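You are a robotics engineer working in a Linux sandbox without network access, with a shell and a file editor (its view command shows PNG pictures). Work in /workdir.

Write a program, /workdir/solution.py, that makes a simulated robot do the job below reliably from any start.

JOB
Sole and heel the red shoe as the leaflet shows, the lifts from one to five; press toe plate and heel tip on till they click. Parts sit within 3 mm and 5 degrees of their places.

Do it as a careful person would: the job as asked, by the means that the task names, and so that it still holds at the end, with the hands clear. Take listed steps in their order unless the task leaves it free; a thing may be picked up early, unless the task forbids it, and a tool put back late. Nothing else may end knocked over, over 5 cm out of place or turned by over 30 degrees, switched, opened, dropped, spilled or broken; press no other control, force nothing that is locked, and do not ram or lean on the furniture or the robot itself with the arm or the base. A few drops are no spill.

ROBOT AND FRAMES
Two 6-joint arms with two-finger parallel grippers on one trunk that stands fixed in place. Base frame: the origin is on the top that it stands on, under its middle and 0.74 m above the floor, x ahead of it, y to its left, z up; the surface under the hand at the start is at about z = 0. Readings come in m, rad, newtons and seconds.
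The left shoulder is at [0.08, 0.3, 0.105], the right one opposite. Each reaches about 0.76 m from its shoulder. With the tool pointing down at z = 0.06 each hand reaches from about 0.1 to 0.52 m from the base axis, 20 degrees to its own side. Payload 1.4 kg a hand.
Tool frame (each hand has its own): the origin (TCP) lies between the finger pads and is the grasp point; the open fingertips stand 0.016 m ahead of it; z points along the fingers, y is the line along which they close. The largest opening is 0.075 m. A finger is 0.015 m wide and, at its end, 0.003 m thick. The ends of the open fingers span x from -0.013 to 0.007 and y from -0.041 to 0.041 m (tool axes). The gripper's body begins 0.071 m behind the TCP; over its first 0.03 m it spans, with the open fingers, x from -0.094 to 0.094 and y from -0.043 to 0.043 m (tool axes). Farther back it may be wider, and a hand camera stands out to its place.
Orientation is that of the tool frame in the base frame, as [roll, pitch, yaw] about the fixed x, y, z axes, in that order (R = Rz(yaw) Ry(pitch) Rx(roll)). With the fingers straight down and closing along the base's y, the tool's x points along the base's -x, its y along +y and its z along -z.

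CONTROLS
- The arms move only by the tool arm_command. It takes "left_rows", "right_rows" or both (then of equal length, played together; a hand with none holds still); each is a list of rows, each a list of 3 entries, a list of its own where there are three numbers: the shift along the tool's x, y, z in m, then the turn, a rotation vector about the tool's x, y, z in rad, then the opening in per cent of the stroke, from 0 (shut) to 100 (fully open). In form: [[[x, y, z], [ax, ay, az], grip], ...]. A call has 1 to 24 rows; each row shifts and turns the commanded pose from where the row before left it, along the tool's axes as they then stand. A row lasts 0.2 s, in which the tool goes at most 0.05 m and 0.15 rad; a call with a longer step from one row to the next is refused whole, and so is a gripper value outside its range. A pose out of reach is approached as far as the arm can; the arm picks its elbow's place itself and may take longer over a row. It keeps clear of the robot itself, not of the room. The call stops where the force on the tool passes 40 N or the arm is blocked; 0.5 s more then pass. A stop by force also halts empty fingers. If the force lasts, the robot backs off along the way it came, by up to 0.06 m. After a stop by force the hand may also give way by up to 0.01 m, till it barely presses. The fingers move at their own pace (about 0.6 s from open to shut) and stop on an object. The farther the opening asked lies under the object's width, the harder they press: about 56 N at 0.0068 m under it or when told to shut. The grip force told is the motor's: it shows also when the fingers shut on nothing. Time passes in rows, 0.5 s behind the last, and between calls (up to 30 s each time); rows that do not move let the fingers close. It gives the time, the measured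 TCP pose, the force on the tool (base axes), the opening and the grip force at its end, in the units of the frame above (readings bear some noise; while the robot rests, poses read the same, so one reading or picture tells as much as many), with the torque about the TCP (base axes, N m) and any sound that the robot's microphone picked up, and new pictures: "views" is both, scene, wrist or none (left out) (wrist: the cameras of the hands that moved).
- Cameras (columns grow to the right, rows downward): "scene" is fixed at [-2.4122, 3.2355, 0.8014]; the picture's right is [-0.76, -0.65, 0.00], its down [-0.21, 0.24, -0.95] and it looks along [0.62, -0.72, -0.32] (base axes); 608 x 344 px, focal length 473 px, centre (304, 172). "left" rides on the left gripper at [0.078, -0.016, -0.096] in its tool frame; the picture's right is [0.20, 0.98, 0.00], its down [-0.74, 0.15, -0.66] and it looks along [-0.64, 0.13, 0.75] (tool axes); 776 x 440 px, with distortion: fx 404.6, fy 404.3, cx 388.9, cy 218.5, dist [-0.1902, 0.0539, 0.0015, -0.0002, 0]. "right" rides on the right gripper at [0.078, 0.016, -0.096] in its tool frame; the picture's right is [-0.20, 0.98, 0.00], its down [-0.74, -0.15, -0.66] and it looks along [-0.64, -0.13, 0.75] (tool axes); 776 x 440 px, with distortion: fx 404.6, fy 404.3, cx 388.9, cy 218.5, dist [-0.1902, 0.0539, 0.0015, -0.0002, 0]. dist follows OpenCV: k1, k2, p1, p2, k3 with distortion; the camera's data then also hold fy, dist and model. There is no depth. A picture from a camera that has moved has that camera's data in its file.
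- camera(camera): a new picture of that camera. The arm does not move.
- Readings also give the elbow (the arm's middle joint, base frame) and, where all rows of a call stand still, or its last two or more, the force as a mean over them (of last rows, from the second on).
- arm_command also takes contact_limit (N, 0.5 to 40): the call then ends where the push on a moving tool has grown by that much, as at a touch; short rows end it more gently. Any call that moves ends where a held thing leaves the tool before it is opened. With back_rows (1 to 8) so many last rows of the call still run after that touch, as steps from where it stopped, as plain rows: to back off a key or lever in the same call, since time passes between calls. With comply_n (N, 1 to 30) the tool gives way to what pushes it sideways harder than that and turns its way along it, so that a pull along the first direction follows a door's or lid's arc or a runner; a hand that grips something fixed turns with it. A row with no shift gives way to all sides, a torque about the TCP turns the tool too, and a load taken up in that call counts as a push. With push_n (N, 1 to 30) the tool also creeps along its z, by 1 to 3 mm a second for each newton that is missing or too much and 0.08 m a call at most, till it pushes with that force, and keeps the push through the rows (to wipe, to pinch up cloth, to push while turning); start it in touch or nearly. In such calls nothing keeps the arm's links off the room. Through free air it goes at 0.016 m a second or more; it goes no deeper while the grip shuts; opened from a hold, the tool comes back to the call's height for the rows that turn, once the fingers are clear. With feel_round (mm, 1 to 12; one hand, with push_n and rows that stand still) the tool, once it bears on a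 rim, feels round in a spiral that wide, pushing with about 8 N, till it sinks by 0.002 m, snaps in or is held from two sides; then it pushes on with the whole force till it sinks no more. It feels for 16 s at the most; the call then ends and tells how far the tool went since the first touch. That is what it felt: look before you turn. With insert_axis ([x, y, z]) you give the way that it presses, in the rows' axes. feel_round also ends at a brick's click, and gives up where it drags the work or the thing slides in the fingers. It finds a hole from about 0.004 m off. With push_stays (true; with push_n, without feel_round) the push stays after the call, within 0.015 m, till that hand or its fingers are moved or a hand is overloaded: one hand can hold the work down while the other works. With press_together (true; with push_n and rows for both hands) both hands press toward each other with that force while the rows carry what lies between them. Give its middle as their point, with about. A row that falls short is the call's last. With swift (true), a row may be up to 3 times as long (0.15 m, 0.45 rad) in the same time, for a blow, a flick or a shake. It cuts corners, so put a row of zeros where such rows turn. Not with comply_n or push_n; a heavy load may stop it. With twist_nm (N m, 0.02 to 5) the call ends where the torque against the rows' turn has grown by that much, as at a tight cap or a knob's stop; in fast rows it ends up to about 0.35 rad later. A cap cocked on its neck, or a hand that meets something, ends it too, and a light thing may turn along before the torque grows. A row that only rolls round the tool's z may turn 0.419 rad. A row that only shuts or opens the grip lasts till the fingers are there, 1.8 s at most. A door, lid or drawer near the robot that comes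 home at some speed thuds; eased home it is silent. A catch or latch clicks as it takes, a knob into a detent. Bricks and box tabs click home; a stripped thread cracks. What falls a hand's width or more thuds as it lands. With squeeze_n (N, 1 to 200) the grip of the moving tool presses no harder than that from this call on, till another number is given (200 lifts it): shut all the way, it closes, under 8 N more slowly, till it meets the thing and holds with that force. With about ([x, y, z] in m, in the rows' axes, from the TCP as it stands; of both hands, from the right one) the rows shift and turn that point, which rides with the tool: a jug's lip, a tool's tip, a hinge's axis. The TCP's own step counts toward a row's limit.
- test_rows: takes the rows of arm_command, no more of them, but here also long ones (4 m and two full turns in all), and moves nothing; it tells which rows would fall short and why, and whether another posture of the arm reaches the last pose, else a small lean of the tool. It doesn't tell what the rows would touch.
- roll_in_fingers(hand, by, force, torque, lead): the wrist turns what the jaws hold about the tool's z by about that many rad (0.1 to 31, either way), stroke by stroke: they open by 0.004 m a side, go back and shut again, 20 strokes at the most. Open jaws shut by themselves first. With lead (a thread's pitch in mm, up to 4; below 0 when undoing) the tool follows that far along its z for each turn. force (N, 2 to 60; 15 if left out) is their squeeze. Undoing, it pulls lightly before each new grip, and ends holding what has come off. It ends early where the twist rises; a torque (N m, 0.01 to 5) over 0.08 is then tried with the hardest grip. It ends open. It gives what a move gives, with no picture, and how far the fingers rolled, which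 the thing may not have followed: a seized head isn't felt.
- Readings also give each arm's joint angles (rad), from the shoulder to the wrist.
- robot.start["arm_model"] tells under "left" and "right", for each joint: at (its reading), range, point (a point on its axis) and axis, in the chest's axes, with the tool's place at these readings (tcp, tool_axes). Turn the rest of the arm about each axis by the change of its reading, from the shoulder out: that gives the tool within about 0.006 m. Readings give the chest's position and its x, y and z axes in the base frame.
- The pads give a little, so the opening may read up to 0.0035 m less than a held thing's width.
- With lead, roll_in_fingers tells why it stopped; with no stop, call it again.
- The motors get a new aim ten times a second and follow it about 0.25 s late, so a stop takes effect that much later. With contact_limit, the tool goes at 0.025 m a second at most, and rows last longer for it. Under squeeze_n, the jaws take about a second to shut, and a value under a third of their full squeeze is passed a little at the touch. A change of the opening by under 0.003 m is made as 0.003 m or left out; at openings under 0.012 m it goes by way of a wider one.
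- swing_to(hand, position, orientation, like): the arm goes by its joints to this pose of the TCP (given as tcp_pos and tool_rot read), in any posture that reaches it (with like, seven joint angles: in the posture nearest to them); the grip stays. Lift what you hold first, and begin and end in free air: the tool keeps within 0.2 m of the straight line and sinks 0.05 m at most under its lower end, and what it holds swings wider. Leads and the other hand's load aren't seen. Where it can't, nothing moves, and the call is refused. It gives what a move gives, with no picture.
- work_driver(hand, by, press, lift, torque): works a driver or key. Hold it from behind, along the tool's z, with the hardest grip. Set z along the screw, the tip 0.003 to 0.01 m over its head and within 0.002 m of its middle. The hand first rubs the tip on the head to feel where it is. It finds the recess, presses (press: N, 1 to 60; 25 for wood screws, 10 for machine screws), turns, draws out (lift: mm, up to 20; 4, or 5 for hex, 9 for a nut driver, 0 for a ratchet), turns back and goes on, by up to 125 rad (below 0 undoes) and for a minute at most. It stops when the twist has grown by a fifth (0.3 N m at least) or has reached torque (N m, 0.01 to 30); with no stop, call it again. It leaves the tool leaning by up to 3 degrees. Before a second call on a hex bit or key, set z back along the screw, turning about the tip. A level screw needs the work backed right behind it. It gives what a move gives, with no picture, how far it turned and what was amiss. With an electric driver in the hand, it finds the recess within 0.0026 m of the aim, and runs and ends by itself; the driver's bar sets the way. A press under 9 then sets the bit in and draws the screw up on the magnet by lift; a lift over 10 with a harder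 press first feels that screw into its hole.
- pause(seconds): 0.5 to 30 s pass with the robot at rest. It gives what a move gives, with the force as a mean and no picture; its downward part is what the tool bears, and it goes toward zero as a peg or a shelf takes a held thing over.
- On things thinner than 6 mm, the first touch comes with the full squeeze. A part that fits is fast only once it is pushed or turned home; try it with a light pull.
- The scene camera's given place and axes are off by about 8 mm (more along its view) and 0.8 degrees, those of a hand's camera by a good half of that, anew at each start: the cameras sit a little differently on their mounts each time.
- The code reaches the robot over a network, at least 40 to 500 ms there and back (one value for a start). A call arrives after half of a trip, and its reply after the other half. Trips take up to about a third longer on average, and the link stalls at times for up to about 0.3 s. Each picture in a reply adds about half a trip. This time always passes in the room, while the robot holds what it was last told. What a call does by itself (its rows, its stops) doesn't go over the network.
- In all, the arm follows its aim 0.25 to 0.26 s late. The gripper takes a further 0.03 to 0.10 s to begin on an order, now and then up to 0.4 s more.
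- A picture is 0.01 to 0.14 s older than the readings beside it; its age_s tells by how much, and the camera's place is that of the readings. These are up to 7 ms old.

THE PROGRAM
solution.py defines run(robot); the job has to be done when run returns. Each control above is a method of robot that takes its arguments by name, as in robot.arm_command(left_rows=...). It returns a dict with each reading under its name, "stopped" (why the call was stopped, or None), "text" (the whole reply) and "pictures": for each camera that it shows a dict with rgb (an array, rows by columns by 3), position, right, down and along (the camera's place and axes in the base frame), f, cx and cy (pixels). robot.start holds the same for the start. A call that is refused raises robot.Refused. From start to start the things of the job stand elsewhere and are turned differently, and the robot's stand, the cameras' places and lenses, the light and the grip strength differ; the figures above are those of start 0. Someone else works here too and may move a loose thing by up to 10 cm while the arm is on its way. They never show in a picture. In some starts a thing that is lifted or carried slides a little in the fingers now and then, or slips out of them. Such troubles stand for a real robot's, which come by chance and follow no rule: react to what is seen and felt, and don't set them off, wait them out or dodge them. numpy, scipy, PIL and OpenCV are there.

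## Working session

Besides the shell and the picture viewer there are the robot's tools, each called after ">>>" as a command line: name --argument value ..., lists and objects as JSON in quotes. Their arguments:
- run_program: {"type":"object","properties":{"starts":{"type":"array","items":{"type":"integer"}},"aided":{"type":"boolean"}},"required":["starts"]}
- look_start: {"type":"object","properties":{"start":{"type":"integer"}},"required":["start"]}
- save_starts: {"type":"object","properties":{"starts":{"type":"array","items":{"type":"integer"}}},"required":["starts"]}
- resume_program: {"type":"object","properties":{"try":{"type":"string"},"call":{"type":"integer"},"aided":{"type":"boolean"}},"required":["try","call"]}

Start 0 reads:
time: 0.0
left_tcp_pos: [0.3991, 0.2976, 0.1265]
left_tool_rot: [-3.138, 0.005, -3.138]
left_ft_force: [-0.6, -0.1, -0.1]
left_wrist_torque: [-0.01, -0.05, -0.01]
left_grip_width: 0.075
left_finger_force: 0.0
left_joint angles: [0.005, 0.433, 0.0, 1.29, 1.414, 1.567, 0.009]
left_elbow: [0.191, 0.299, 0.3451]
right_tcp_pos: [0.399, -0.297, 0.1307]
right_tool_rot: [3.135, 0.007, 3.136]
right_ft_force: [-0.9, -0.2, 0.8]
right_wrist_torque: [-0.01, -0.03, -0.01]
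right_grip_width: 0.075
right_finger_force: 0.0
right_joint angles: [0.005, 0.433, 0.0, 1.272, 1.429, 1.564, 0.009]
right_elbow: [0.191, -0.299, 0.3449]
chest position: [-0.0001, -0.0002, 0.1049]
chest axes: [[1.0, 0.0, 0.0], [0.0, 1.0, 0.0], [0.0, 0.0, 1.0]]
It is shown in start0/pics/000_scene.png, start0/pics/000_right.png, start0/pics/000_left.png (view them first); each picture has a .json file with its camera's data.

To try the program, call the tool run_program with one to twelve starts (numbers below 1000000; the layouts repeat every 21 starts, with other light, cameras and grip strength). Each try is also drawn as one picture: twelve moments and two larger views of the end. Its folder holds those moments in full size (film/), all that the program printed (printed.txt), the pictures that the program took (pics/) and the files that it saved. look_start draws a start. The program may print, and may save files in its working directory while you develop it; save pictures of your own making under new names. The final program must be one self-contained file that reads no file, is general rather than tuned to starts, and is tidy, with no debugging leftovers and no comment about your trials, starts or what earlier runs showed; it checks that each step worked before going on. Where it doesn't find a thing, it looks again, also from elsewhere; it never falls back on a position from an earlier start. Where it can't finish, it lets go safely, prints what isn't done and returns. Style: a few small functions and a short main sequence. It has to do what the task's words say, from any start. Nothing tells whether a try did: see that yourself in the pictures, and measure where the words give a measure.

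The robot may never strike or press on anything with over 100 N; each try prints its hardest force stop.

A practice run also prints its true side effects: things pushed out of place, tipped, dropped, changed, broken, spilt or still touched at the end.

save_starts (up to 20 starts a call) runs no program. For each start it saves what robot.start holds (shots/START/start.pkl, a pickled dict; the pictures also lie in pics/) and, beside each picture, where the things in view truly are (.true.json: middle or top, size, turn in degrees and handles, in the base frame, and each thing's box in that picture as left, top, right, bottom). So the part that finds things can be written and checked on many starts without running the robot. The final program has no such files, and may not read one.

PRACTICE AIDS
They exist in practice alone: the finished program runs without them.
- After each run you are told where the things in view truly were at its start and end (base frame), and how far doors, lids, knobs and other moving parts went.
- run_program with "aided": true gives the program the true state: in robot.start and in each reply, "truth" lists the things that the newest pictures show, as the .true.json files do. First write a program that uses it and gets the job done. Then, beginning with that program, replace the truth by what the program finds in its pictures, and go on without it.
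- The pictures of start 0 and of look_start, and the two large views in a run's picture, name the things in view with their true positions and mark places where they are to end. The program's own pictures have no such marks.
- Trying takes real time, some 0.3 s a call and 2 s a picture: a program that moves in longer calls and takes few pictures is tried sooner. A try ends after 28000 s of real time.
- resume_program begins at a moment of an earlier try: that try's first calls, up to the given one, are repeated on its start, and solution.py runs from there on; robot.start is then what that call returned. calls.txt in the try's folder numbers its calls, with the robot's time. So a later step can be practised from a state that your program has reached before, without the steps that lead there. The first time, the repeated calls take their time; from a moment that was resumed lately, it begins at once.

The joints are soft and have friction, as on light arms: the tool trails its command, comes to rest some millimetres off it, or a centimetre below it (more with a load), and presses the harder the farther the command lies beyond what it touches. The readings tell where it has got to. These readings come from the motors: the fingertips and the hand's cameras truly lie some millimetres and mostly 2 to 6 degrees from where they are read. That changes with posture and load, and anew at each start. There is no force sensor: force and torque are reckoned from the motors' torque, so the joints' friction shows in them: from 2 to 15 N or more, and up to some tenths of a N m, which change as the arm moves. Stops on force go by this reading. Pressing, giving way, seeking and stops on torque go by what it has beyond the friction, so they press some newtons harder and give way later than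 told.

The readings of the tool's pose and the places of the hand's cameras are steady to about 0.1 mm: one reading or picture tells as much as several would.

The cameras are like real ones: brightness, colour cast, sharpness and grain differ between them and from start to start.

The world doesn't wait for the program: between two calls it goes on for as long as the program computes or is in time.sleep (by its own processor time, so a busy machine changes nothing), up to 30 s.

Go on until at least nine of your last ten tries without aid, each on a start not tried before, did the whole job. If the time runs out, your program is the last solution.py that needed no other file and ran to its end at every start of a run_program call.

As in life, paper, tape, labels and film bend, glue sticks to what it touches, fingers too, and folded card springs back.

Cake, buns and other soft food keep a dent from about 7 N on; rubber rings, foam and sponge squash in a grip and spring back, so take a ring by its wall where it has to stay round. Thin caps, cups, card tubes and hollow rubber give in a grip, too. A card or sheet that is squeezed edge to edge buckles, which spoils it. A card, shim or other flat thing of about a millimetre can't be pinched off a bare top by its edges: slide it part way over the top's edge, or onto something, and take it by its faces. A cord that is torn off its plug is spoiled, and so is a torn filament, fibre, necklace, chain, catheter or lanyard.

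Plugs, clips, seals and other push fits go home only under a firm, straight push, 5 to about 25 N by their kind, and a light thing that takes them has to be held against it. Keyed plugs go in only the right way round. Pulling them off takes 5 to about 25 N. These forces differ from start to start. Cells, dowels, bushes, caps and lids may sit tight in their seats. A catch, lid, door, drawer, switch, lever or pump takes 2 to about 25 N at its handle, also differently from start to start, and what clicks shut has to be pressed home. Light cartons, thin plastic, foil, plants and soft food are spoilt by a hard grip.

```bash
cd /workdir; ls -laR . | head -50; cat start0/pics/*.json; nproc; free -g; python3 -c "import cv2, scipy, numpy; print(cv2.__version__, scipy.__version__, numpy.__version__)"; pip list 2>/dev/null
```

```text
.:
total 16
drwxr-xr-x  4 agent agent 4096 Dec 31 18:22 .
drwxr-xr-x 22 root  root  4096 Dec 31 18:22 ..
drwxr-xr-x  2 agent agent 4096 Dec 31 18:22 pics
drwxr-xr-x  3 agent agent 4096 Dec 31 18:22 start0

./pics:
total 8
drwxr-xr-x 2 agent agent 4096 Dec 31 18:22 .
drwxr-xr-x 4 agent agent 4096 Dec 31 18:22 ..

./start0:
total 12
drwxr-xr-x 3 agent agent 4096 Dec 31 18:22 .
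drwxr-xr-x 4 agent agent 4096 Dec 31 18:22 ..
drwxr-xr-x 2 agent agent 4096 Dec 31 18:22 pics

./start0/pics:
total 1312
drwxr-xr-x 2 agent agent   4096 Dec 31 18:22 .
drwxr-xr-x 3 agent agent   4096 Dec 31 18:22 ..
-rw-r--r-- 1 agent agent    276 Jan  1  1970 000_left.json
-rw-r--r-- 1 agent agent 532430 Jan  1  1970 000_left.png
-rw-r--r-- 1 agent agent    278 Jan  1  1970 000_right.json
-rw-r--r-- 1 agent agent 434684 Jan  1  1970 000_right.png
-rw-r--r-- 1 agent agent    200 Jan  1  1970 000_scene.json
-rw-r--r-- 1 agent agent 351705 Jan  1  1970 000_scene.png
{"position": [0.3208, 0.2817, 0.222], "right": [-0.2067, 0.9784, -0.0042], "down": [0.7355, 0.1582, 0.6587], "along": [0.6452, 0.133, -0.7524], "f": 404.6, "cx": 388.9, "cy": 218.5, "fy": 404.3, "dist": [-0.1902, 0.0539, 0.0015, -0.0002, 0], "model": "radial", "age_s": 0.018}{"position": [0.3205, -0.281, 0.2263], "right": [0.2078, 0.9782, 0.0073], "down": [0.7342, -0.1609, 0.6596], "along": [0.6464, -0.1317, -0.7515], "f": 404.6, "cx": 388.9, "cy": 218.5, "fy": 404.3, "dist": [-0.1902, 0.0539, 0.0015, -0.0002, 0], "model": "radial", "age_s": 0.032}{"position": [-2.4122, 3.2355, 0.8014], "right": [-0.7568, -0.6536, 0.0], "down": [-0.2074, 0.2402, -0.9483], "along": [0.6199, -0.7177, -0.3173], "f": 472.6, "cx": 304.0, "cy": 172.0, "age_s": 0.024}2
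               total        used        free      shared  buff/cache   available
Mem:               3           0           3           0           0           3
Swap:              0           0           0
4.12.0 1.16.1 2.3.5
```

View /workdir/start0/pics/000_scene.png

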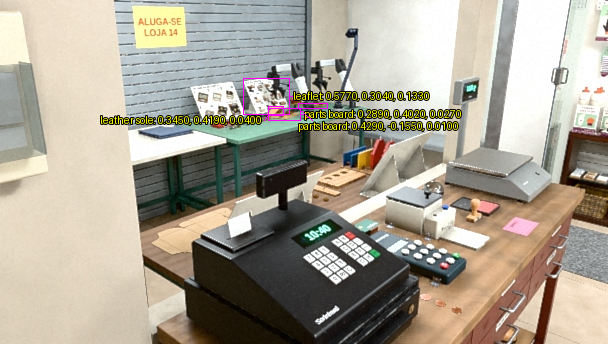

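View /workdir/start0/pics/000_right.png

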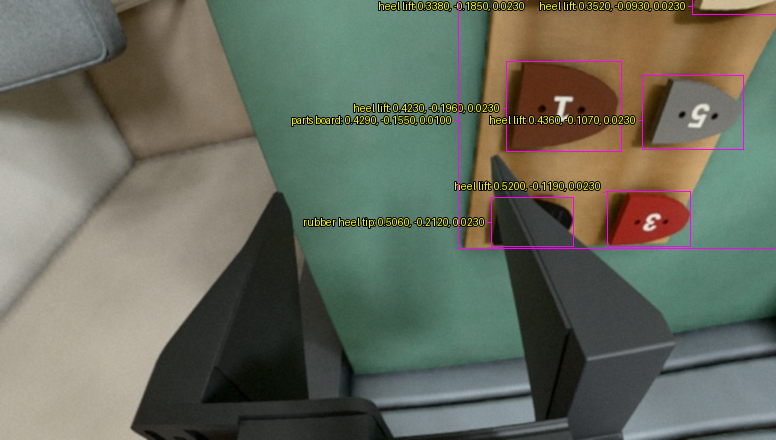

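View /workdir/start0/pics/000_left.png

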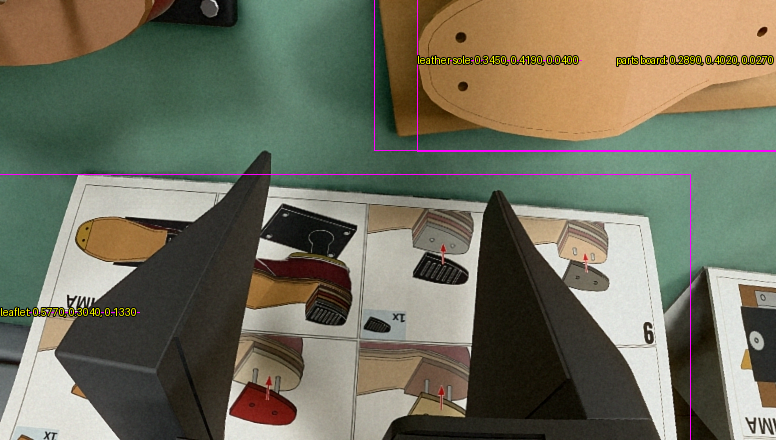

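>>> save_starts --starts '[0,1,2,3,4,5,6,7,8,9,10,11,12,13,14,15,16,17,18,19]'

```text
shots/0: start.pkl, pics/000_scene.true.json, pics/000_right.true.json, pics/000_left.true.json
shots/1: start.pkl, pics/000_scene.true.json, pics/000_right.true.json, pics/000_left.true.json
shots/2: start.pkl, pics/000_scene.true.json, pics/000_right.true.json, pics/000_left.true.json
shots/3: start.pkl, pics/000_scene.true.json, pics/000_right.true.json, pics/000_left.true.json
shots/4: start.pkl, pics/000_scene.true.json, pics/000_right.true.json, pics/000_left.true.json
shots/5: start.pkl, pics/000_scene.true.json, pics/000_right.true.json, pics/000_left.true.json
shots/6: start.pkl, pics/000_scene.true.json, pics/000_right.true.json, pics/000_left.true.json
shots/7: start.pkl, pics/000_scene.true.json, pics/000_right.true.json, pics/000_left.true.json
shots/8: start.pkl, pics/000_scene.true.json, pics/000_right.true.json, pics/000_left.true.json
shots/9: start.pkl, pics/000_scene.true.json, pics/000_right.true.json, pics/000_left.true.json
shots/10: start.pkl, pics/000_scene.true.json, pics/000_right.true.json, pics/000_left.true.json
shots/11: start.pkl, pics/000_scene.true.json, pics/000_right.true.json, pics/000_left.true.json
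shots/12: start.pkl, pics/000_scene.true.json, pics/000_right.true.json, pics/000_left.true.json
shots/13: start.pkl, pics/000_scene.true.json, pics/000_right.true.json, pics/000_left.true.json
shots/14: start.pkl, pics/000_scene.true.json, pics/000_right.true.json, pics/000_left.true.json
shots/15: start.pkl, pics/000_scene.true.json, pics/000_right.true.json, pics/000_left.true.json
shots/16: start.pkl, pics/000_scene.true.json, pics/000_right.true.json, pics/000_left.true.json
shots/17: start.pkl, pics/000_scene.true.json, pics/000_right.true.json, pics/000_left.true.json
shots/18: start.pkl, pics/000_scene.true.json, pics/000_right.true.json, pics/000_left.true.json
shots/19: start.pkl, pics/000_scene.true.json, pics/000_right.true.json, pics/000_left.true.json
```

>>> look_start --start 1

```text
time: 0.0
left_tcp_pos: [0.3996, 0.2973, 0.1248]
left_tool_rot: [-3.136, 0.007, -3.136]
left_ft_force: [-0.4, -0.6, -0.6]
left_wrist_torque: [0.02, -0.01, 0.01]
left_grip_width: 0.075
left_finger_force: 0.1
left_joint angles: [0.003, 0.431, 0.0, 1.299, 1.405, 1.566, 0.009]
left_elbow: [0.1901, 0.2988, 0.3449]
right_tcp_pos: [0.3975, -0.2978, 0.1312]
right_tool_rot: [3.138, -0.002, 3.138]
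right_ft_force: [-0.9, -0.6, -0.7]
right_wrist_torque: [0.0, 0.02, 0.03]
right_grip_width: 0.075
right_finger_force: 0.1
right_joint angles: [0.005, 0.435, 0.0, 1.269, 1.44, 1.567, 0.007]
right_elbow: [0.1911, -0.299, 0.3442]
chest position: [-0.0002, 0.0002, 0.105]
chest axes: [[1.0, 0.0, 0.0], [0.0, 1.0, 0.0], [0.0, 0.0, 1.0]]
pictures: runs/002_start1/pics/000_scene.png, runs/002_start1/pics/000_right.png, runs/002_start1/pics/000_left.png
```

```bash
cd /workdir; for f in shots/0/pics/*.true.json; do echo $f; cat $f; echo; done; python3 -c "
import pickle
d=pickle.load(open('shots/0/start.pkl','rb'))
for k,v in d.items():
    if k!='pictures': print(k,':',v)
for k,v in d['pictures'].items(): print(k,{a:(b if a!='rgb' else b.shape) for a,b in v.items()})
"; ls shots/0/pics
```

```text
shots/0/pics/000_left.true.json
{"time_s": 0.0, "things": [{"name": "leather sole", "centre": [0.345, 0.419, 0.04], "size": [0.23, 0.078, 0.039], "yaw": -74.0, "tilt": 0, "foot_top_z": [0.02, 0.059], "box": [417, -28, 783, 151]}, {"name": "heel lift", "centre": [0.423, -0.196, 0.023], "size": [0.061, 0.05, 0.006], "yaw": -99.0, "tilt": 0, "foot_top_z": [0.02, 0.026]}, {"name": "heel lift", "centre": [0.352, -0.093, 0.023], "size": [0.059, 0.048, 0.006], "yaw": -99.0, "tilt": 0, "foot_top_z": [0.02, 0.026]}, {"name": "heel lift", "centre": [0.52, -0.119, 0.023], "size": [0.058, 0.046, 0.006], "yaw": -99.0, "tilt": 0, "foot_top_z": [0.02, 0.026]}, {"name": "heel lift", "centre": [0.338, -0.185, 0.023], "size": [0.057, 0.043, 0.006], "yaw": -99.0, "tilt": 0, "foot_top_z": [0.02, 0.026]}, {"name": "heel lift", "centre": [0.436, -0.107, 0.023], "size": [0.056, 0.041, 0.006], "yaw": -99.0, "tilt": 0, "foot_top_z": [0.02, 0.026]}, {"name": "rubber heel tip", "centre": [0.506, -0.212, 0.023],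 "size": [0.055, 0.038, 0.006], "yaw": -99.0, "tilt": 0, "foot_top_z": [0.02, 0.027]}, {"name": "leaflet", "centre": [0.577, 0.304, 0.133], "size": [0.42, 0.193, 0.265], "yaw": -87.0, "tilt": 0, "foot_top_z": [0.0, 0.265], "box": [-6, 174, 690, 448]}, {"name": "parts board", "centre": [0.289, 0.402, 0.027], "size": [0.26, 0.23, 0.054], "yaw": -74.0, "tilt": 0, "foot_top_z": [0.0, 0.054], "box": [374, -29, 783, 150]}, {"name": "parts board", "centre": [0.429, -0.155, 0.01], "size": [0.176, 0.25, 0.02], "yaw": -99.0, "tilt": 0, "foot_top_z": [0.0, 0.02]}]}
shots/0/pics/000_right.true.json
{"time_s": 0.0, "things": [{"name": "leather sole", "centre": [0.345, 0.419, 0.04], "size": [0.23, 0.078, 0.039], "yaw": -74.0, "tilt": 0, "foot_top_z": [0.02, 0.059]}, {"name": "heel lift", "centre": [0.423, -0.196, 0.023], "size": [0.061, 0.05, 0.006], "yaw": -99.0, "tilt": 0, "foot_top_z": [0.02, 0.026], "box": [506, 61, 621, 151]}, {"name": "heel lift", "centre": [0.352, -0.093, 0.023], "size": [0.059, 0.048, 0.006], "yaw": -99.0, "tilt": 0, "foot_top_z": [0.02, 0.026], "box": [692, -7, 778, 14]}, {"name": "heel lift", "centre": [0.52, -0.119, 0.023], "size": [0.058, 0.046, 0.006], "yaw": -99.0, "tilt": 0, "foot_top_z": [0.02, 0.026], "box": [607, 191, 690, 246]}, {"name": "heel lift", "centre": [0.338, -0.185, 0.023], "size": [0.057, 0.043, 0.006], "yaw": -99.0, "tilt": 0, "foot_top_z": [0.02, 0.026], "box": [531, -23, 615, -2]}, {"name": "heel lift", "centre": [0.436, -0.107, 0.023], "size": [0.056, 0.041, 0.006], "yaw": -99.0, "tilt": 0, "foot_top_z": [0.02, 0.026], "box": [642, 75, 743, 149]}, {"name": "rubber heel tip", "centre": [0.506, -0.212, 0.023], "size": [0.055, 0.038, 0.006], "yaw": -99.0, "tilt": 0, "foot_top_z": [0.02, 0.027], "box": [491, 197, 573, 246]}, {"name": "leaflet",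 "centre": [0.577, 0.304, 0.133], "size": [0.42, 0.193, 0.265], "yaw": -87.0, "tilt": 0, "foot_top_z": [0.0, 0.265]}, {"name": "parts board", "centre": [0.289, 0.402, 0.027], "size": [0.26, 0.23, 0.054], "yaw": -74.0, "tilt": 0, "foot_top_z": [0.0, 0.054]}, {"name": "parts board", "centre": [0.429, -0.155, 0.01], "size": [0.176, 0.25, 0.02], "yaw": -99.0, "tilt": 0, "foot_top_z": [0.0, 0.02], "box": [458, -27, 784, 248]}]}
shots/0/pics/000_scene.true.json
{"time_s": 0.0, "things": [{"name": "leather sole", "centre": [0.345, 0.419, 0.04], "size": [0.23, 0.078, 0.039], "yaw": -74.0, "tilt": 0, "foot_top_z": [0.02, 0.059], "box": [268, 106, 283, 115]}, {"name": "heel lift", "centre": [0.423, -0.196, 0.023], "size": [0.061, 0.05, 0.006], "yaw": -99.0, "tilt": 0, "foot_top_z": [0.02, 0.026]}, {"name": "heel lift", "centre": [0.352, -0.093, 0.023], "size": [0.059, 0.048, 0.006], "yaw": -99.0, "tilt": 0, "foot_top_z": [0.02, 0.026]}, {"name": "heel lift", "centre": [0.52, -0.119, 0.023], "size": [0.058, 0.046, 0.006], "yaw": -99.0, "tilt": 0, "foot_top_z": [0.02, 0.026]}, {"name": "heel lift", "centre": [0.338, -0.185, 0.023], "size": [0.057, 0.043, 0.006], "yaw": -99.0, "tilt": 0, "foot_top_z": [0.02, 0.026]}, {"name": "heel lift", "centre": [0.436, -0.107, 0.023], "size": [0.056, 0.041, 0.006], "yaw": -99.0, "tilt": 0, "foot_top_z": [0.02, 0.026]}, {"name": "rubber heel tip", "centre": [0.506, -0.212, 0.023], "size": [0.055, 0.038, 0.006], "yaw": -99.0, "tilt": 0, "foot_top_z": [0.02, 0.027]}, {"name": "leaflet", "centre": [0.577, 0.304, 0.133], "size": [0.42, 0.193, 0.265], "yaw": -87.0, "tilt": 0, "foot_top_z": [0.0, 0.265], "box": [243, 78, 289, 114]}, {"name": "parts board", "centre": [0.289, 0.402, 0.027], "size": [0.26, 0.23, 0.054], "yaw": -74.0, "tilt": 0, "foot_top_z":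 [0.0, 0.054], "box": [268, 108, 300, 120]}, {"name": "parts board", "centre": [0.429, -0.155, 0.01], "size": [0.176, 0.25, 0.02], "yaw": -99.0, "tilt": 0, "foot_top_z": [0.0, 0.02], "box": [298, 103, 327, 108]}]}
stopped : None
text : time: 0.0
left_tcp_pos: [0.3991, 0.2976, 0.1265]
left_tool_rot: [-3.138, 0.005, -3.138]
left_ft_force: [-0.6, -0.1, -0.1]
left_wrist_torque: [-0.01, -0.05, -0.01]
left_grip_width: 0.075
left_finger_force: 0.0
left_joint angles: [0.005, 0.433, 0.0, 1.29, 1.414, 1.567, 0.009]
left_elbow: [0.191, 0.299, 0.3451]
right_tcp_pos: [0.399, -0.297, 0.1307]
right_tool_rot: [3.135, 0.007, 3.136]
right_ft_force: [-0.9, -0.2, 0.8]
right_wrist_torque: [-0.01, -0.03, -0.01]
right_grip_width: 0.075
right_finger_force: 0.0
right_joint angles: [0.005, 0.433, 0.0, 1.272, 1.429, 1.564, 0.009]
right_elbow: [0.191, -0.299, 0.3449]
chest position: [-0.0001, -0.0002, 0.1049]
chest axes: [[1.0, 0.0, 0.0], [0.0, 1.0, 0.0], [0.0, 0.0, 1.0]]
time : 0.0
left_tcp_pos : [0.3991, 0.2976, 0.1265]
left_tool_rot : [-3.138, 0.005, -3.138]
left_ft_force : [-0.6, -0.1, -0.1]
left_wrist_torque : [-0.01, -0.05, -0.01]
left_grip_width : 0.075
left_finger_force : 0.0
left_joint angles : [0.005, 0.433, 0.0, 1.29, 1.414, 1.567, 0.009]
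left_elbow : [0.191, 0.299, 0.3451]
right_tcp_pos : [0.399, -0.297, 0.1307]
right_tool_rot : [3.135, 0.007, 3.136]
right_ft_force : [-0.9, -0.2, 0.8]
right_wrist_torque : [-0.01, -0.03, -0.01]
right_grip_width : 0.075
right_finger_force : 0.0
right_joint angles : [0.005, 0.433, 0.0, 1.272, 1.429, 1.564, 0.009]
right_elbow : [0.191, -0.299, 0.3449]
chest position : [-0.0001, -0.0002, 0.1049]
chest axes : [[1.0, 0.0, 0.0], [0.0, 1.0, 0.0], [0.0, 0.0, 1.0]]
arm_model : {'left': {'at': [0.00436, 0.43232, 0.0, 1.2905, 1.41441, 1.56748, 0.00873], 'range': [[-2.58309, 3.01942], [-1.53589, 2.05949], [0.0, 0.0], [0.03491, 3.05433], [-1.53589, 1.53589], [0.03491, 3.10669], [-2.05949, 2.05949]], 'point': [[0.06, 0.3, -0.0409], [0.08, 0.2999, 0.0], [0.08, 0.2999, 0.0], [0.1906, 0.2994, 0.2398], [0.4418, 0.2983, 0.262], [0.4817, 0.2981, 0.1882], [0.4423, 0.2982, 0.1527]], 'axis': [[0.0, 0.0, -1.0], [0.0044, 1.0, 0.0], [0.0, 0.0, 0.0], [0.0044, 1.0, 0.0], [0.0044, 1.0, 0.0], [1.0, -0.0044, 0.0045], [-0.0045, 0.0033, 1.0]], 'slides': [False, False, False, False, False, False, False], 'tcp': [0.3989, 0.2976, 0.0215], 'tool_axes': [[-1.0, -0.0043, -0.0045], [-0.0042, 1.0, -0.0033], [0.0045, -0.0033, -1.0]]}, 'right': {'at': [0.00454, 0.43249, 0.0, 1.27304, 1.42942, 1.56469, 0.0089], 'range': [[-2.58309, 3.01942], [-1.53589, 2.05949], [0.0, 0.0], [0.03491, 3.05433], [-1.53589, 1.53589], [0.03491, 3.10669], [-2.05949, 2.05949]], 'point': [[0.06, -0.3, -0.0409], [0.08, -0.2999, 0.0], [0.08, -0.2999, 0.0], [0.1907, -0.2994, 0.2397], [0.4415, -0.2982, 0.2662], [0.4815, -0.2981, 0.1925], [0.4422, -0.298, 0.1569]], 'axis': [[0.0, 0.0, 1.0], [-0.0046, 1.0, 0.0], [0.0, 0.0, 0.0], [-0.0046, 1.0, 0.0], [-0.0046, 1.0, 0.0], [-1.0, -0.0046, -0.0065], [0.0065, 0.0062, -1.0]], 'slides': [False, False,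 False, False, False, False, False], 'tcp': [0.3991, -0.297, 0.0257], 'tool_axes': [[-1.0, 0.0044, -0.0065], [0.0044, 1.0, 0.0062], [0.0065, 0.0062, -1.0]]}}
scene {'position': array([-2.4122,  3.2355,  0.8014]), 'right': array([-0.7568, -0.6536,  0.    ]), 'down': array([-0.2074,  0.2402, -0.9483]), 'along': array([ 0.6199, -0.7177, -0.3173]), 'f': 472.6, 'cx': 304.0, 'cy': 172.0, 'age_s': 0.024, 'rgb': (344, 608, 3)}
right {'position': array([ 0.3205, -0.281 ,  0.2263]), 'right': array([0.2078, 0.9782, 0.0073]), 'down': array([ 0.7342, -0.1609,  0.6596]), 'along': array([ 0.6464, -0.1317, -0.7515]), 'f': 404.6, 'cx': 388.9, 'cy': 218.5, 'fy': 404.3, 'dist': array([-0.1902,  0.0539,  0.0015, -0.0002,  0.    ]), 'model': 'radial', 'age_s': 0.032, 'rgb': (440, 776, 3)}
left {'position': array([0.3208, 0.2817, 0.222 ]), 'right': array([-0.2067,  0.9784, -0.0042]), 'down': array([0.7355, 0.1582, 0.6587]), 'along': array([ 0.6452,  0.133 , -0.7524]), 'f': 404.6, 'cx': 388.9, 'cy': 218.5, 'fy': 404.3, 'dist': array([-0.1902,  0.0539,  0.0015, -0.0002,  0.    ]), 'model': 'radial', 'age_s': 0.018, 'rgb': (440, 776, 3)}
000_left.json
000_left.png
000_left.true.json
000_right.json
000_right.png
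000_right.true.json
000_scene.json
000_scene.png
000_scene.true.json
```

```bash
cd /workdir; mkdir -p tmp; python3 -c "
import pickle,numpy as np,cv2
for g in range(0,20,5):
    rows=[]
    for s in range(g,g+5):
        d=pickle.load(open(f'shots/{s}/start.pkl','rb'))['pictures']
        r=np.hstack([d['left']['rgb'][::-1,::-1],d['right']['rgb'][::-1,::-1]])
        rows.append(cv2.resize(r,None,fx=.75,fy=.75,interpolation=cv2.INTER_AREA))
    cv2.imwrite(f'tmp/starts{g}.png',np.vstack(rows)[:,:,::-1])
"
```

```text
(no output)
```

View /workdir/tmp/starts0.png

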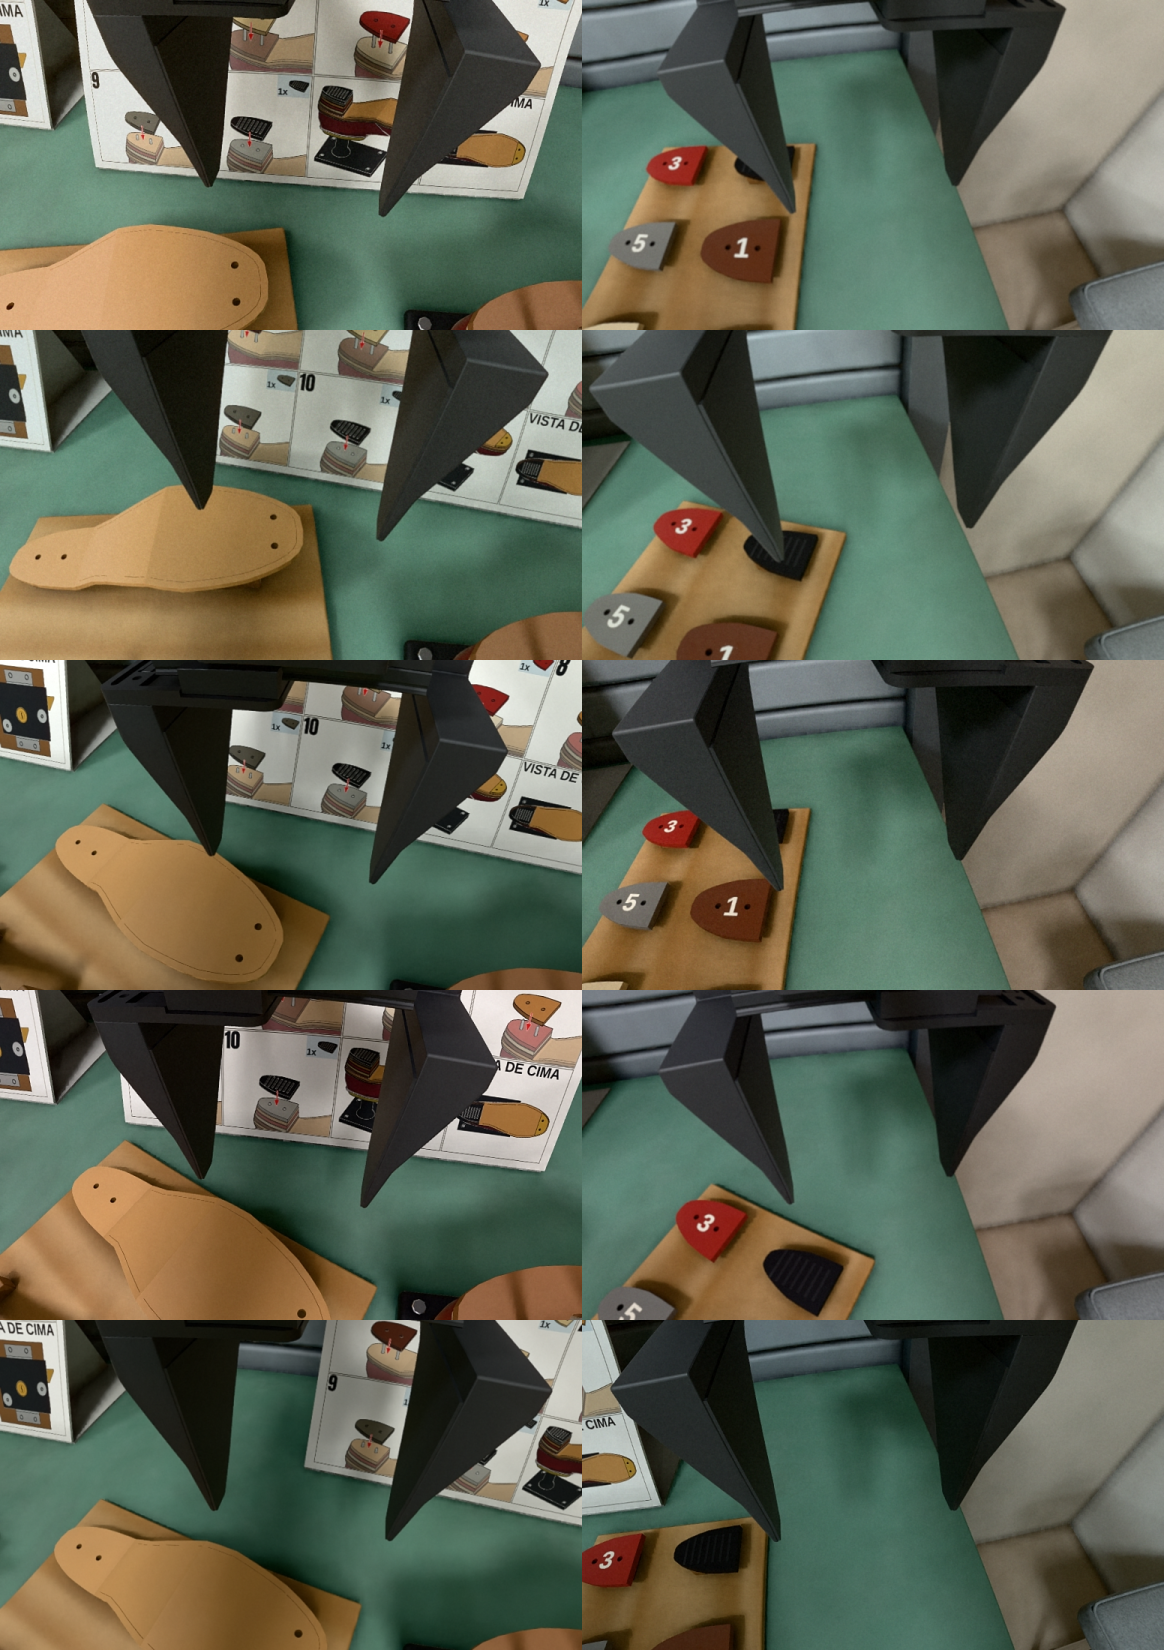

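```bash
cd /workdir; python3 -c "
import json
for s in range(20):
    t=json.load(open(f'shots/{s}/pics/000_left.true.json'))['things']
    print(s, ' | '.join(f\"{x['name'][:7]} {x['centre'][0]:.2f},{x['centre'][1]:.2f} {x['yaw']:.0f}\" for x in t if 'lift' not in x['name'] and 'tip' not in x['name']))
import collections
c=collections.Counter()
for s in range(20):
    for x in json.load(open(f'shots/{s}/pics/000_left.true.json'))['things']:
        c[(x['name'],tuple(x['size']),tuple(x['foot_top_z']))]+=1
for k,v in sorted(c.items()): print(k,v)
"
```

```text
0 leather 0.34,0.42 -74 | leaflet 0.58,0.30 -87 | parts b 0.29,0.40 -74 | parts b 0.43,-0.15 -99
1 leather 0.40,0.41 -76 | toe pla 0.32,0.27 -76 | parts b 0.34,0.39 -76 | parts b 0.40,-0.16 -113 | leaflet 0.61,0.21 -93
2 shank 0.30,0.48 -102 | leather 0.39,0.41 -102 | parts b 0.34,0.42 -102 | parts b 0.45,-0.15 -98 | leaflet 0.61,0.23 -89
3 cork fi 0.26,0.36 -111 | leather 0.38,0.37 -111 | parts b 0.32,0.39 -111 | leaflet 0.60,0.28 -89 | parts b 0.34,-0.16 -122
4 cork fi 0.26,0.35 -99 | leather 0.37,0.39 -99 | toe pla 0.24,0.29 -99 | parts b 0.31,0.39 -99 | parts b 0.36,-0.12 -91 | leaflet 0.62,0.10 -92
5 cork fi 0.23,0.30 -88 | leather 0.34,0.35 -88 | leaflet 0.55,0.24 -89 | parts b 0.28,0.35 -88 | parts b 0.23,-0.11 -96
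6 shank 0.23,0.42 -75 | cork fi 0.26,0.31 -75 | leather 0.35,0.39 -75 | toe pla 0.27,0.26 -75 | parts b 0.29,0.38 -75 | leaflet 0.57,0.15 -94 | parts b 0.27,-0.11 -73
7 cork fi 0.26,0.36 -93 | leather 0.37,0.41 -93 | leaflet 0.56,0.27 -89 | parts b 0.31,0.41 -93 | parts b 0.21,-0.08 -84
8 shank 0.32,0.48 -95 | cork fi 0.31,0.37 -95 | leather 0.42,0.42 -95 | parts b 0.36,0.42 -95 | leaflet 0.61,0.23 -88 | parts b 0.35,-0.11 -78
9 shank 0.33,0.47 -95 | cork fi 0.32,0.36 -95 | leather 0.43,0.41 -95 | parts b 0.37,0.41 -95 | parts b 0.36,-0.16 -75 | leaflet 0.62,0.25 -90
10 leather 0.33,0.36 -89 | parts b 0.27,0.36 -89 | leaflet 0.56,0.15 -89 | parts b 0.24,-0.16 -98
11 cork fi 0.29,0.35 -82 | leather 0.39,0.42 -82 | parts b 0.33,0.41 -82 | leaflet 0.61,0.17 -90 | parts b 0.24,-0.14 -101
12 shank 0.24,0.49 -100 | leather 0.34,0.42 -100 | toe pla 0.22,0.32 -100 | leaflet 0.56,0.22 -96 | parts b 0.28,0.43 -100 | parts b 0.42,-0.15 -72
13 leather 0.38,0.41 -62 | toe pla 0.34,0.26 -62 | parts b 0.33,0.38 -62 | leaflet 0.62,0.24 -88 | parts b 0.23,-0.15 -92
14 leather 0.39,0.40 -69 | parts b 0.33,0.38 -69 | parts b 0.38,-0.16 -101 | leaflet 0.61,0.19 -88
15 cork fi 0.25,0.29 -83 | leather 0.35,0.36 -83 | parts b 0.29,0.35 -83 | leaflet 0.56,0.24 -83 | parts b 0.35,-0.11 -101
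16 shank 0.31,0.46 -79 | cork fi 0.33,0.36 -79 | leather 0.43,0.43 -79 | toe pla 0.34,0.30 -79 | parts b 0.37,0.42 -79 | leaflet 0.62,0.19 -89 | parts b 0.26,-0.12 -110
17 shank 0.29,0.45 -112 | leather 0.37,0.36 -112 | parts b 0.32,0.38 -112 | parts b 0.32,-0.14 -84 | leaflet 0.61,0.21 -88
18 shank 0.30,0.43 -95 | leather 0.41,0.36 -95 | parts b 0.35,0.37 -95 | leaflet 0.60,0.23 -88 | parts b 0.46,-0.13 -104
19 leather 0.36,0.37 -100 | parts b 0.30,0.38 -100 | leaflet 0.58,0.23 -84 | parts b 0.33,-0.13 -85
('cork filler', (0.05, 0.054, 0.004), (0.02, 0.024)) 10
('heel lift', (0.056, 0.041, 0.006), (0.02, 0.026)) 13
('heel lift', (0.057, 0.043, 0.006), (0.02, 0.026)) 10
('heel lift', (0.058, 0.046, 0.006), (0.02, 0.026)) 16
('heel lift', (0.059, 0.048, 0.006), (0.02, 0.026)) 12
('heel lift', (0.061, 0.05, 0.006), (0.02, 0.026)) 15
('leaflet', (0.42, 0.193, 0.265), (0.0, 0.265)) 20
('leather sole', (0.23, 0.078, 0.039), (0.02, 0.059)) 20
('parts board', (0.176, 0.25, 0.02), (0.0, 0.02)) 20
('parts board', (0.26, 0.23, 0.054), (0.0, 0.054)) 20
('rubber heel tip', (0.055, 0.038, 0.006), (0.02, 0.027)) 16
('shank', (0.107, 0.016, 0.038), (0.02, 0.058)) 8
('toe plate', (0.024, 0.054, 0.004), (0.02, 0.024)) 6
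```

```bash
cd /workdir; cat > base.py <<'EOF'
import numpy as np, cv2, pickle, time
from scipy.spatial.transform import Rotation as Rot
np.set_printoptions(precision=4, suppress=True, linewidth=200)
DOWN = np.diag([-1., 1., -1.])
def rot(yaw=0., pitch=0., roll=0.):
    return Rot.from_euler('xyz', [roll, pitch, yaw], degrees=True).as_matrix() @ DOWN
LOG = []
class Rig:
    def __init__(s, robot):
        s.robot = robot; s.r = robot.start; s.grip = {'left': 100, 'right': 100}
        s.cmd = {h: s.pose(h) for h in s.grip}
        s.keep('start', s.r)
    def keep(s, tag, r):
        s.r = r
        LOG.append((tag, {k: v for k, v in r.items()}))
    def pose(s, h):
        return np.array(s.r[h + '_tcp_pos']), Rot.from_euler('xyz', s.r[h + '_tool_rot']).as_matrix()
    def rows(s, h, p, R, n):
        p0, R0 = s.cmd[h]
        w = Rot.from_matrix(R0.T @ R).as_rotvec() / n
        out = []; Rk = R0
        for k in range(n):
            out.append([(Rk.T @ (p - p0) / n).tolist(), w.tolist(), s.grip[h]])
            Rk = Rk @ Rot.from_rotvec(w).as_matrix()
        return out
    def move(s, tag='', views='none', step=0.03, still=0, kw={}, **goals):
        n = 1
        for h, (p, R) in goals.items():
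            p0, R0 = s.cmd[h]
            n = max(n, int(np.ceil(np.linalg.norm(np.array(p) - p0) / step)), int(np.ceil(Rot.from_matrix(R0.T @ R).magnitude() / 0.12)))
        n = min(n, 24 - still)
        args = {h + '_rows': s.rows(h, np.array(p, float), R, n) + [[[0, 0, 0], [0, 0, 0], s.grip[h]]] * still for h, (p, R) in goals.items()}
        r = s.robot.arm_command(views=views, **args, **kw)
        s.keep(tag, r)
        for h, (p, R) in goals.items():
            s.cmd[h] = (np.array(p, float), R)
            q, Q = s.pose(h)
            print(tag, h, 'err mm', (q - p) * 1000, 'deg', np.degrees(Rot.from_matrix(Q @ R.T).as_rotvec()), 'F', r[h + '_ft_force'], r['stopped'], r['time'])
        return r
def dump():
    pickle.dump(LOG, open('log.pkl', 'wb'))
EOF
cat > ex1.py <<'EOF'
def run(robot):
    g = Rig(robot)
    try:
        r = g.move('a', 'wrist', left=([0.30, 0.30, 0.2], rot()), right=([0.30, -0.25, 0.2], rot()))
        print(r['text'])
        g.move('b', 'wrist', left=([0.30, 0.30, 0.24], rot(0,-25)), right=([0.25, -0.2, 0.2], rot(0,20)))
        g.move('c', 'wrist', left=([0.36, 0.22, 0.22], rot(0,-30)), right=([0.30, -0.15, 0.2], rot(0,20)))
        g.move('d', 'wrist', left=([0.36, 0.36, 0.22], rot(0,-30)), right=([0.35, -0.15, 0.15], rot(0,20)))
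        g.move('e', 'wrist', left=([0.26, 0.38, 0.2], rot(0,20)), right=([0.28, -0.15, 0.12], rot(0,20)))
        g.move('f', 'wrist', left=([0.24, 0.38, 0.12], rot(0,20)))
        g.move('g', 'wrist', left=([0.24, 0.25, 0.25], rot(0,20)))
        g.move('h', 'wrist', left=([0.28, 0.12, 0.25], rot(0,20)))
        g.move('i', 'both', left=([0.28, 0.12, 0.22], rot(0,0)))
    finally:
        dump()
EOF
cat base.py ex1.py > solution.py
```

```text
(no output)
```

>>> run_program --starts '[0]' --aided true

```text
start 0: the program ran to its end; ended at 16 s after 9 calls; force stops 0; side effects: none; picture: runs/003_start0/film.png
truly, at the start (base frame, m): leather sole middle [0.345, 0.419, 0.04], turned -74.0 degrees; heel lift middle [0.423, -0.196, 0.023], turned -99.0 degrees; heel lift middle [0.352, -0.093, 0.023], turned -99.0 degrees; heel lift middle [0.52, -0.119, 0.023], turned -99.0 degrees; heel lift middle [0.338, -0.185, 0.023], turned -99.0 degrees; heel lift middle [0.436, -0.107, 0.023], turned -99.0 degrees; rubber heel tip middle [0.506, -0.212, 0.023], turned -99.0 degrees; leaflet middle [0.577, 0.304, 0.133], turned -87.0 degrees; parts board middle [0.289, 0.402, 0.027], turned -74.0 degrees; parts board middle [0.429, -0.155, 0.01], turned -99.0 degrees
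truly, at the end (base frame, m): leather sole middle [0.345, 0.419, 0.04], turned -74.0 degrees; heel lift middle [0.423, -0.196, 0.023], turned -99.0 degrees; heel lift middle [0.352, -0.093, 0.023], turned -99.0 degrees; heel lift middle [0.52, -0.119, 0.023], turned -99.0 degrees; heel lift middle [0.338, -0.185, 0.023], turned -99.0 degrees; heel lift middle [0.436, -0.107, 0.023], turned -99.0 degrees; rubber heel tip middle [0.506, -0.212, 0.023], turned -99.0 degrees; parts board middle [0.429, -0.155, 0.01], turned -99.0 degrees; parts board middle [0.289, 0.402, 0.027], turned -74.0 degrees; leaflet middle [0.577, 0.304, 0.133], turned -87.0 degrees
a left err mm [ 30.7   0.  -24.4] deg [-0.2045 -0.4017  0.377 ] F [4.5, -1.7, 1.6] None 1.5
a right err mm [ 33.8 -14.9 -24.4] deg [ 0.3792 -0.8015  0.2085] F [3.0, 0.7, 1.5] None 1.5
time: 1.5
left_tcp_pos: [0.3307, 0.3, 0.1756]
left_tool_rot: [-3.138, 0.007, -3.135]
left_ft_force: [4.5, -1.7, 1.6]
left_wrist_torque: [-0.01, 0.0, 0.06]
left_grip_width: 0.075
left_finger_force: 0.1
left_joint angles: [-0.002, 0.176, 0.0, 1.429, 1.529, 1.567, 0.005]
left_elbow: [0.1259, 0.3, 0.365]
left hand out of reach, approached as far as the arm can: row 4 (row 4: joint 4 at its end (1 is at the shoulder); short by 0.013 m and 0.0 rad)
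right_tcp_pos: [0.3338, -0.2649, 0.1756]
right_tool_rot: [3.135, 0.014, -3.138]
right_ft_force: [3.0, 0.7, 1.5]
right_wrist_torque: [0.06, -0.06, 0.02]
right_grip_width: 0.075
right_finger_force: 0.1
right_joint angles: [0.108, 0.188, 0.0, 1.415, 1.524, 1.566, 0.105]
right_elbow: [0.1288, -0.2921, 0.364]
right hand out of reach, approached as far as the arm can: row 4 (row 4: joint 4 at its end (1 is at the shoulder); short by 0.019 m and 0.0 rad)
left joints allow a turn about the tool's z of: [2.094, -2.094]
right joints allow a turn about the tool's z of: [1.92, -2.269]
chest position: [-0.0001, -0.0002, 0.1049]
chest axes: [[1.0, 0.0, 0.0], [0.0, 1.0, 0.0], [0.0, 0.0, 1.0]]
b left err mm [ 30.   -0.2 -54. ] deg [-0.214  18.6973  0.0347] F [3.0, -0.1, 2.4] None 2.9
b right err mm [ 81.3 -63.5 -26. ] deg [  0.3538 -20.2858   0.1485] F [4.8, -0.4, 2.3] None 2.9
c left err mm [-17.5  59.5 -42. ] deg [-0.0691 22.437  -0.1197] F [-4.0, -0.1, -3.3] None 4.6
c right err mm [  37.7 -106.9  -25.8] deg [  0.4327 -20.801    0.2536] F [-2.0, -0.9, -0.9] None 4.6
d left err mm [-18.6  58.7 -41.2] deg [ 0.2319 22.2087  0.4774] F [-3.7, -2.1, -2.5] None 6.8
d right err mm [  51.6 -107.2   -4.9] deg [  0.3943 -20.4017  -0.2781] F [-6.7, -0.1, -2.5] None 6.8
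e left err mm [ 69.3  40.6 -22.3] deg [  0.1084 -22.2345   0.0759] F [1.0, 0.1, 0.9] None 8.5
e right err mm [ 106.2 -108.5   11.1] deg [  0.2812 -20.0005  -0.2597] F [5.3, 1.2, 1.6] None 8.5
f left err mm [ 99.7  39.9 -21.6] deg [ -0.0272 -22.2345   0.0388] F [0.2, 0.9, 1.6] None 10.3
g left err mm [ 64.8  71.4 -64.6] deg [ -0.1082 -22.0053  -0.0758] F [-0.2, 0.1, -2.2] None 12.6
h left err mm [ 28.3 184.9 -63.4] deg [ -0.0401 -22.4065  -0.3781] F [-3.1, 0.1, -2.6] None 13.8
i left err mm [ 40.  184.7 -60. ] deg [  0.0158 -22.2308  -0.0835] F [3.2, -0.3, 1.6] None 15.5
```

```bash
cd /workdir; ls -R runs/003_start0 | head -80; cat runs/003_start0/calls.txt | cut -c1-300
```

```text
runs/003_start0:
calls.txt
film
film.png
log.pkl
pics
printed.txt
solution.py

runs/003_start0/film:
00_0s.png
01_0s.png
02_7s.png
03_7s.png
04_7s.png
05_13s.png
06_13s.png
07_15s.png
08_15s.png
09_15s.png
10_16s.png
11_16s.png

runs/003_start0/pics:
000_left.json
000_left.png
000_right.json
000_right.png
000_scene.json
000_scene.png
001_left.json
001_left.png
001_right.json
001_right.png
002_left.json
002_left.png
002_right.json
002_right.png
003_left.json
003_left.png
003_right.json
003_right.png
004_left.json
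004_left.png
004_right.json
004_right.png
006_left.json
006_left.png
006_right.json
006_right.png
007_left.json
007_left.png
008_left.json
008_left.png
010_left.json
010_left.png
011_left.json
011_left.png
011_scene.json
011_scene.png
1 1.5 s arm_command
2 2.9 s arm_command
3 4.6 s arm_command
4 6.8 s arm_command
5 8.5 s arm_command
6 10.3 s arm_command
7 12.6 s arm_command
8 13.8 s arm_command
9 15.5 s arm_command
```

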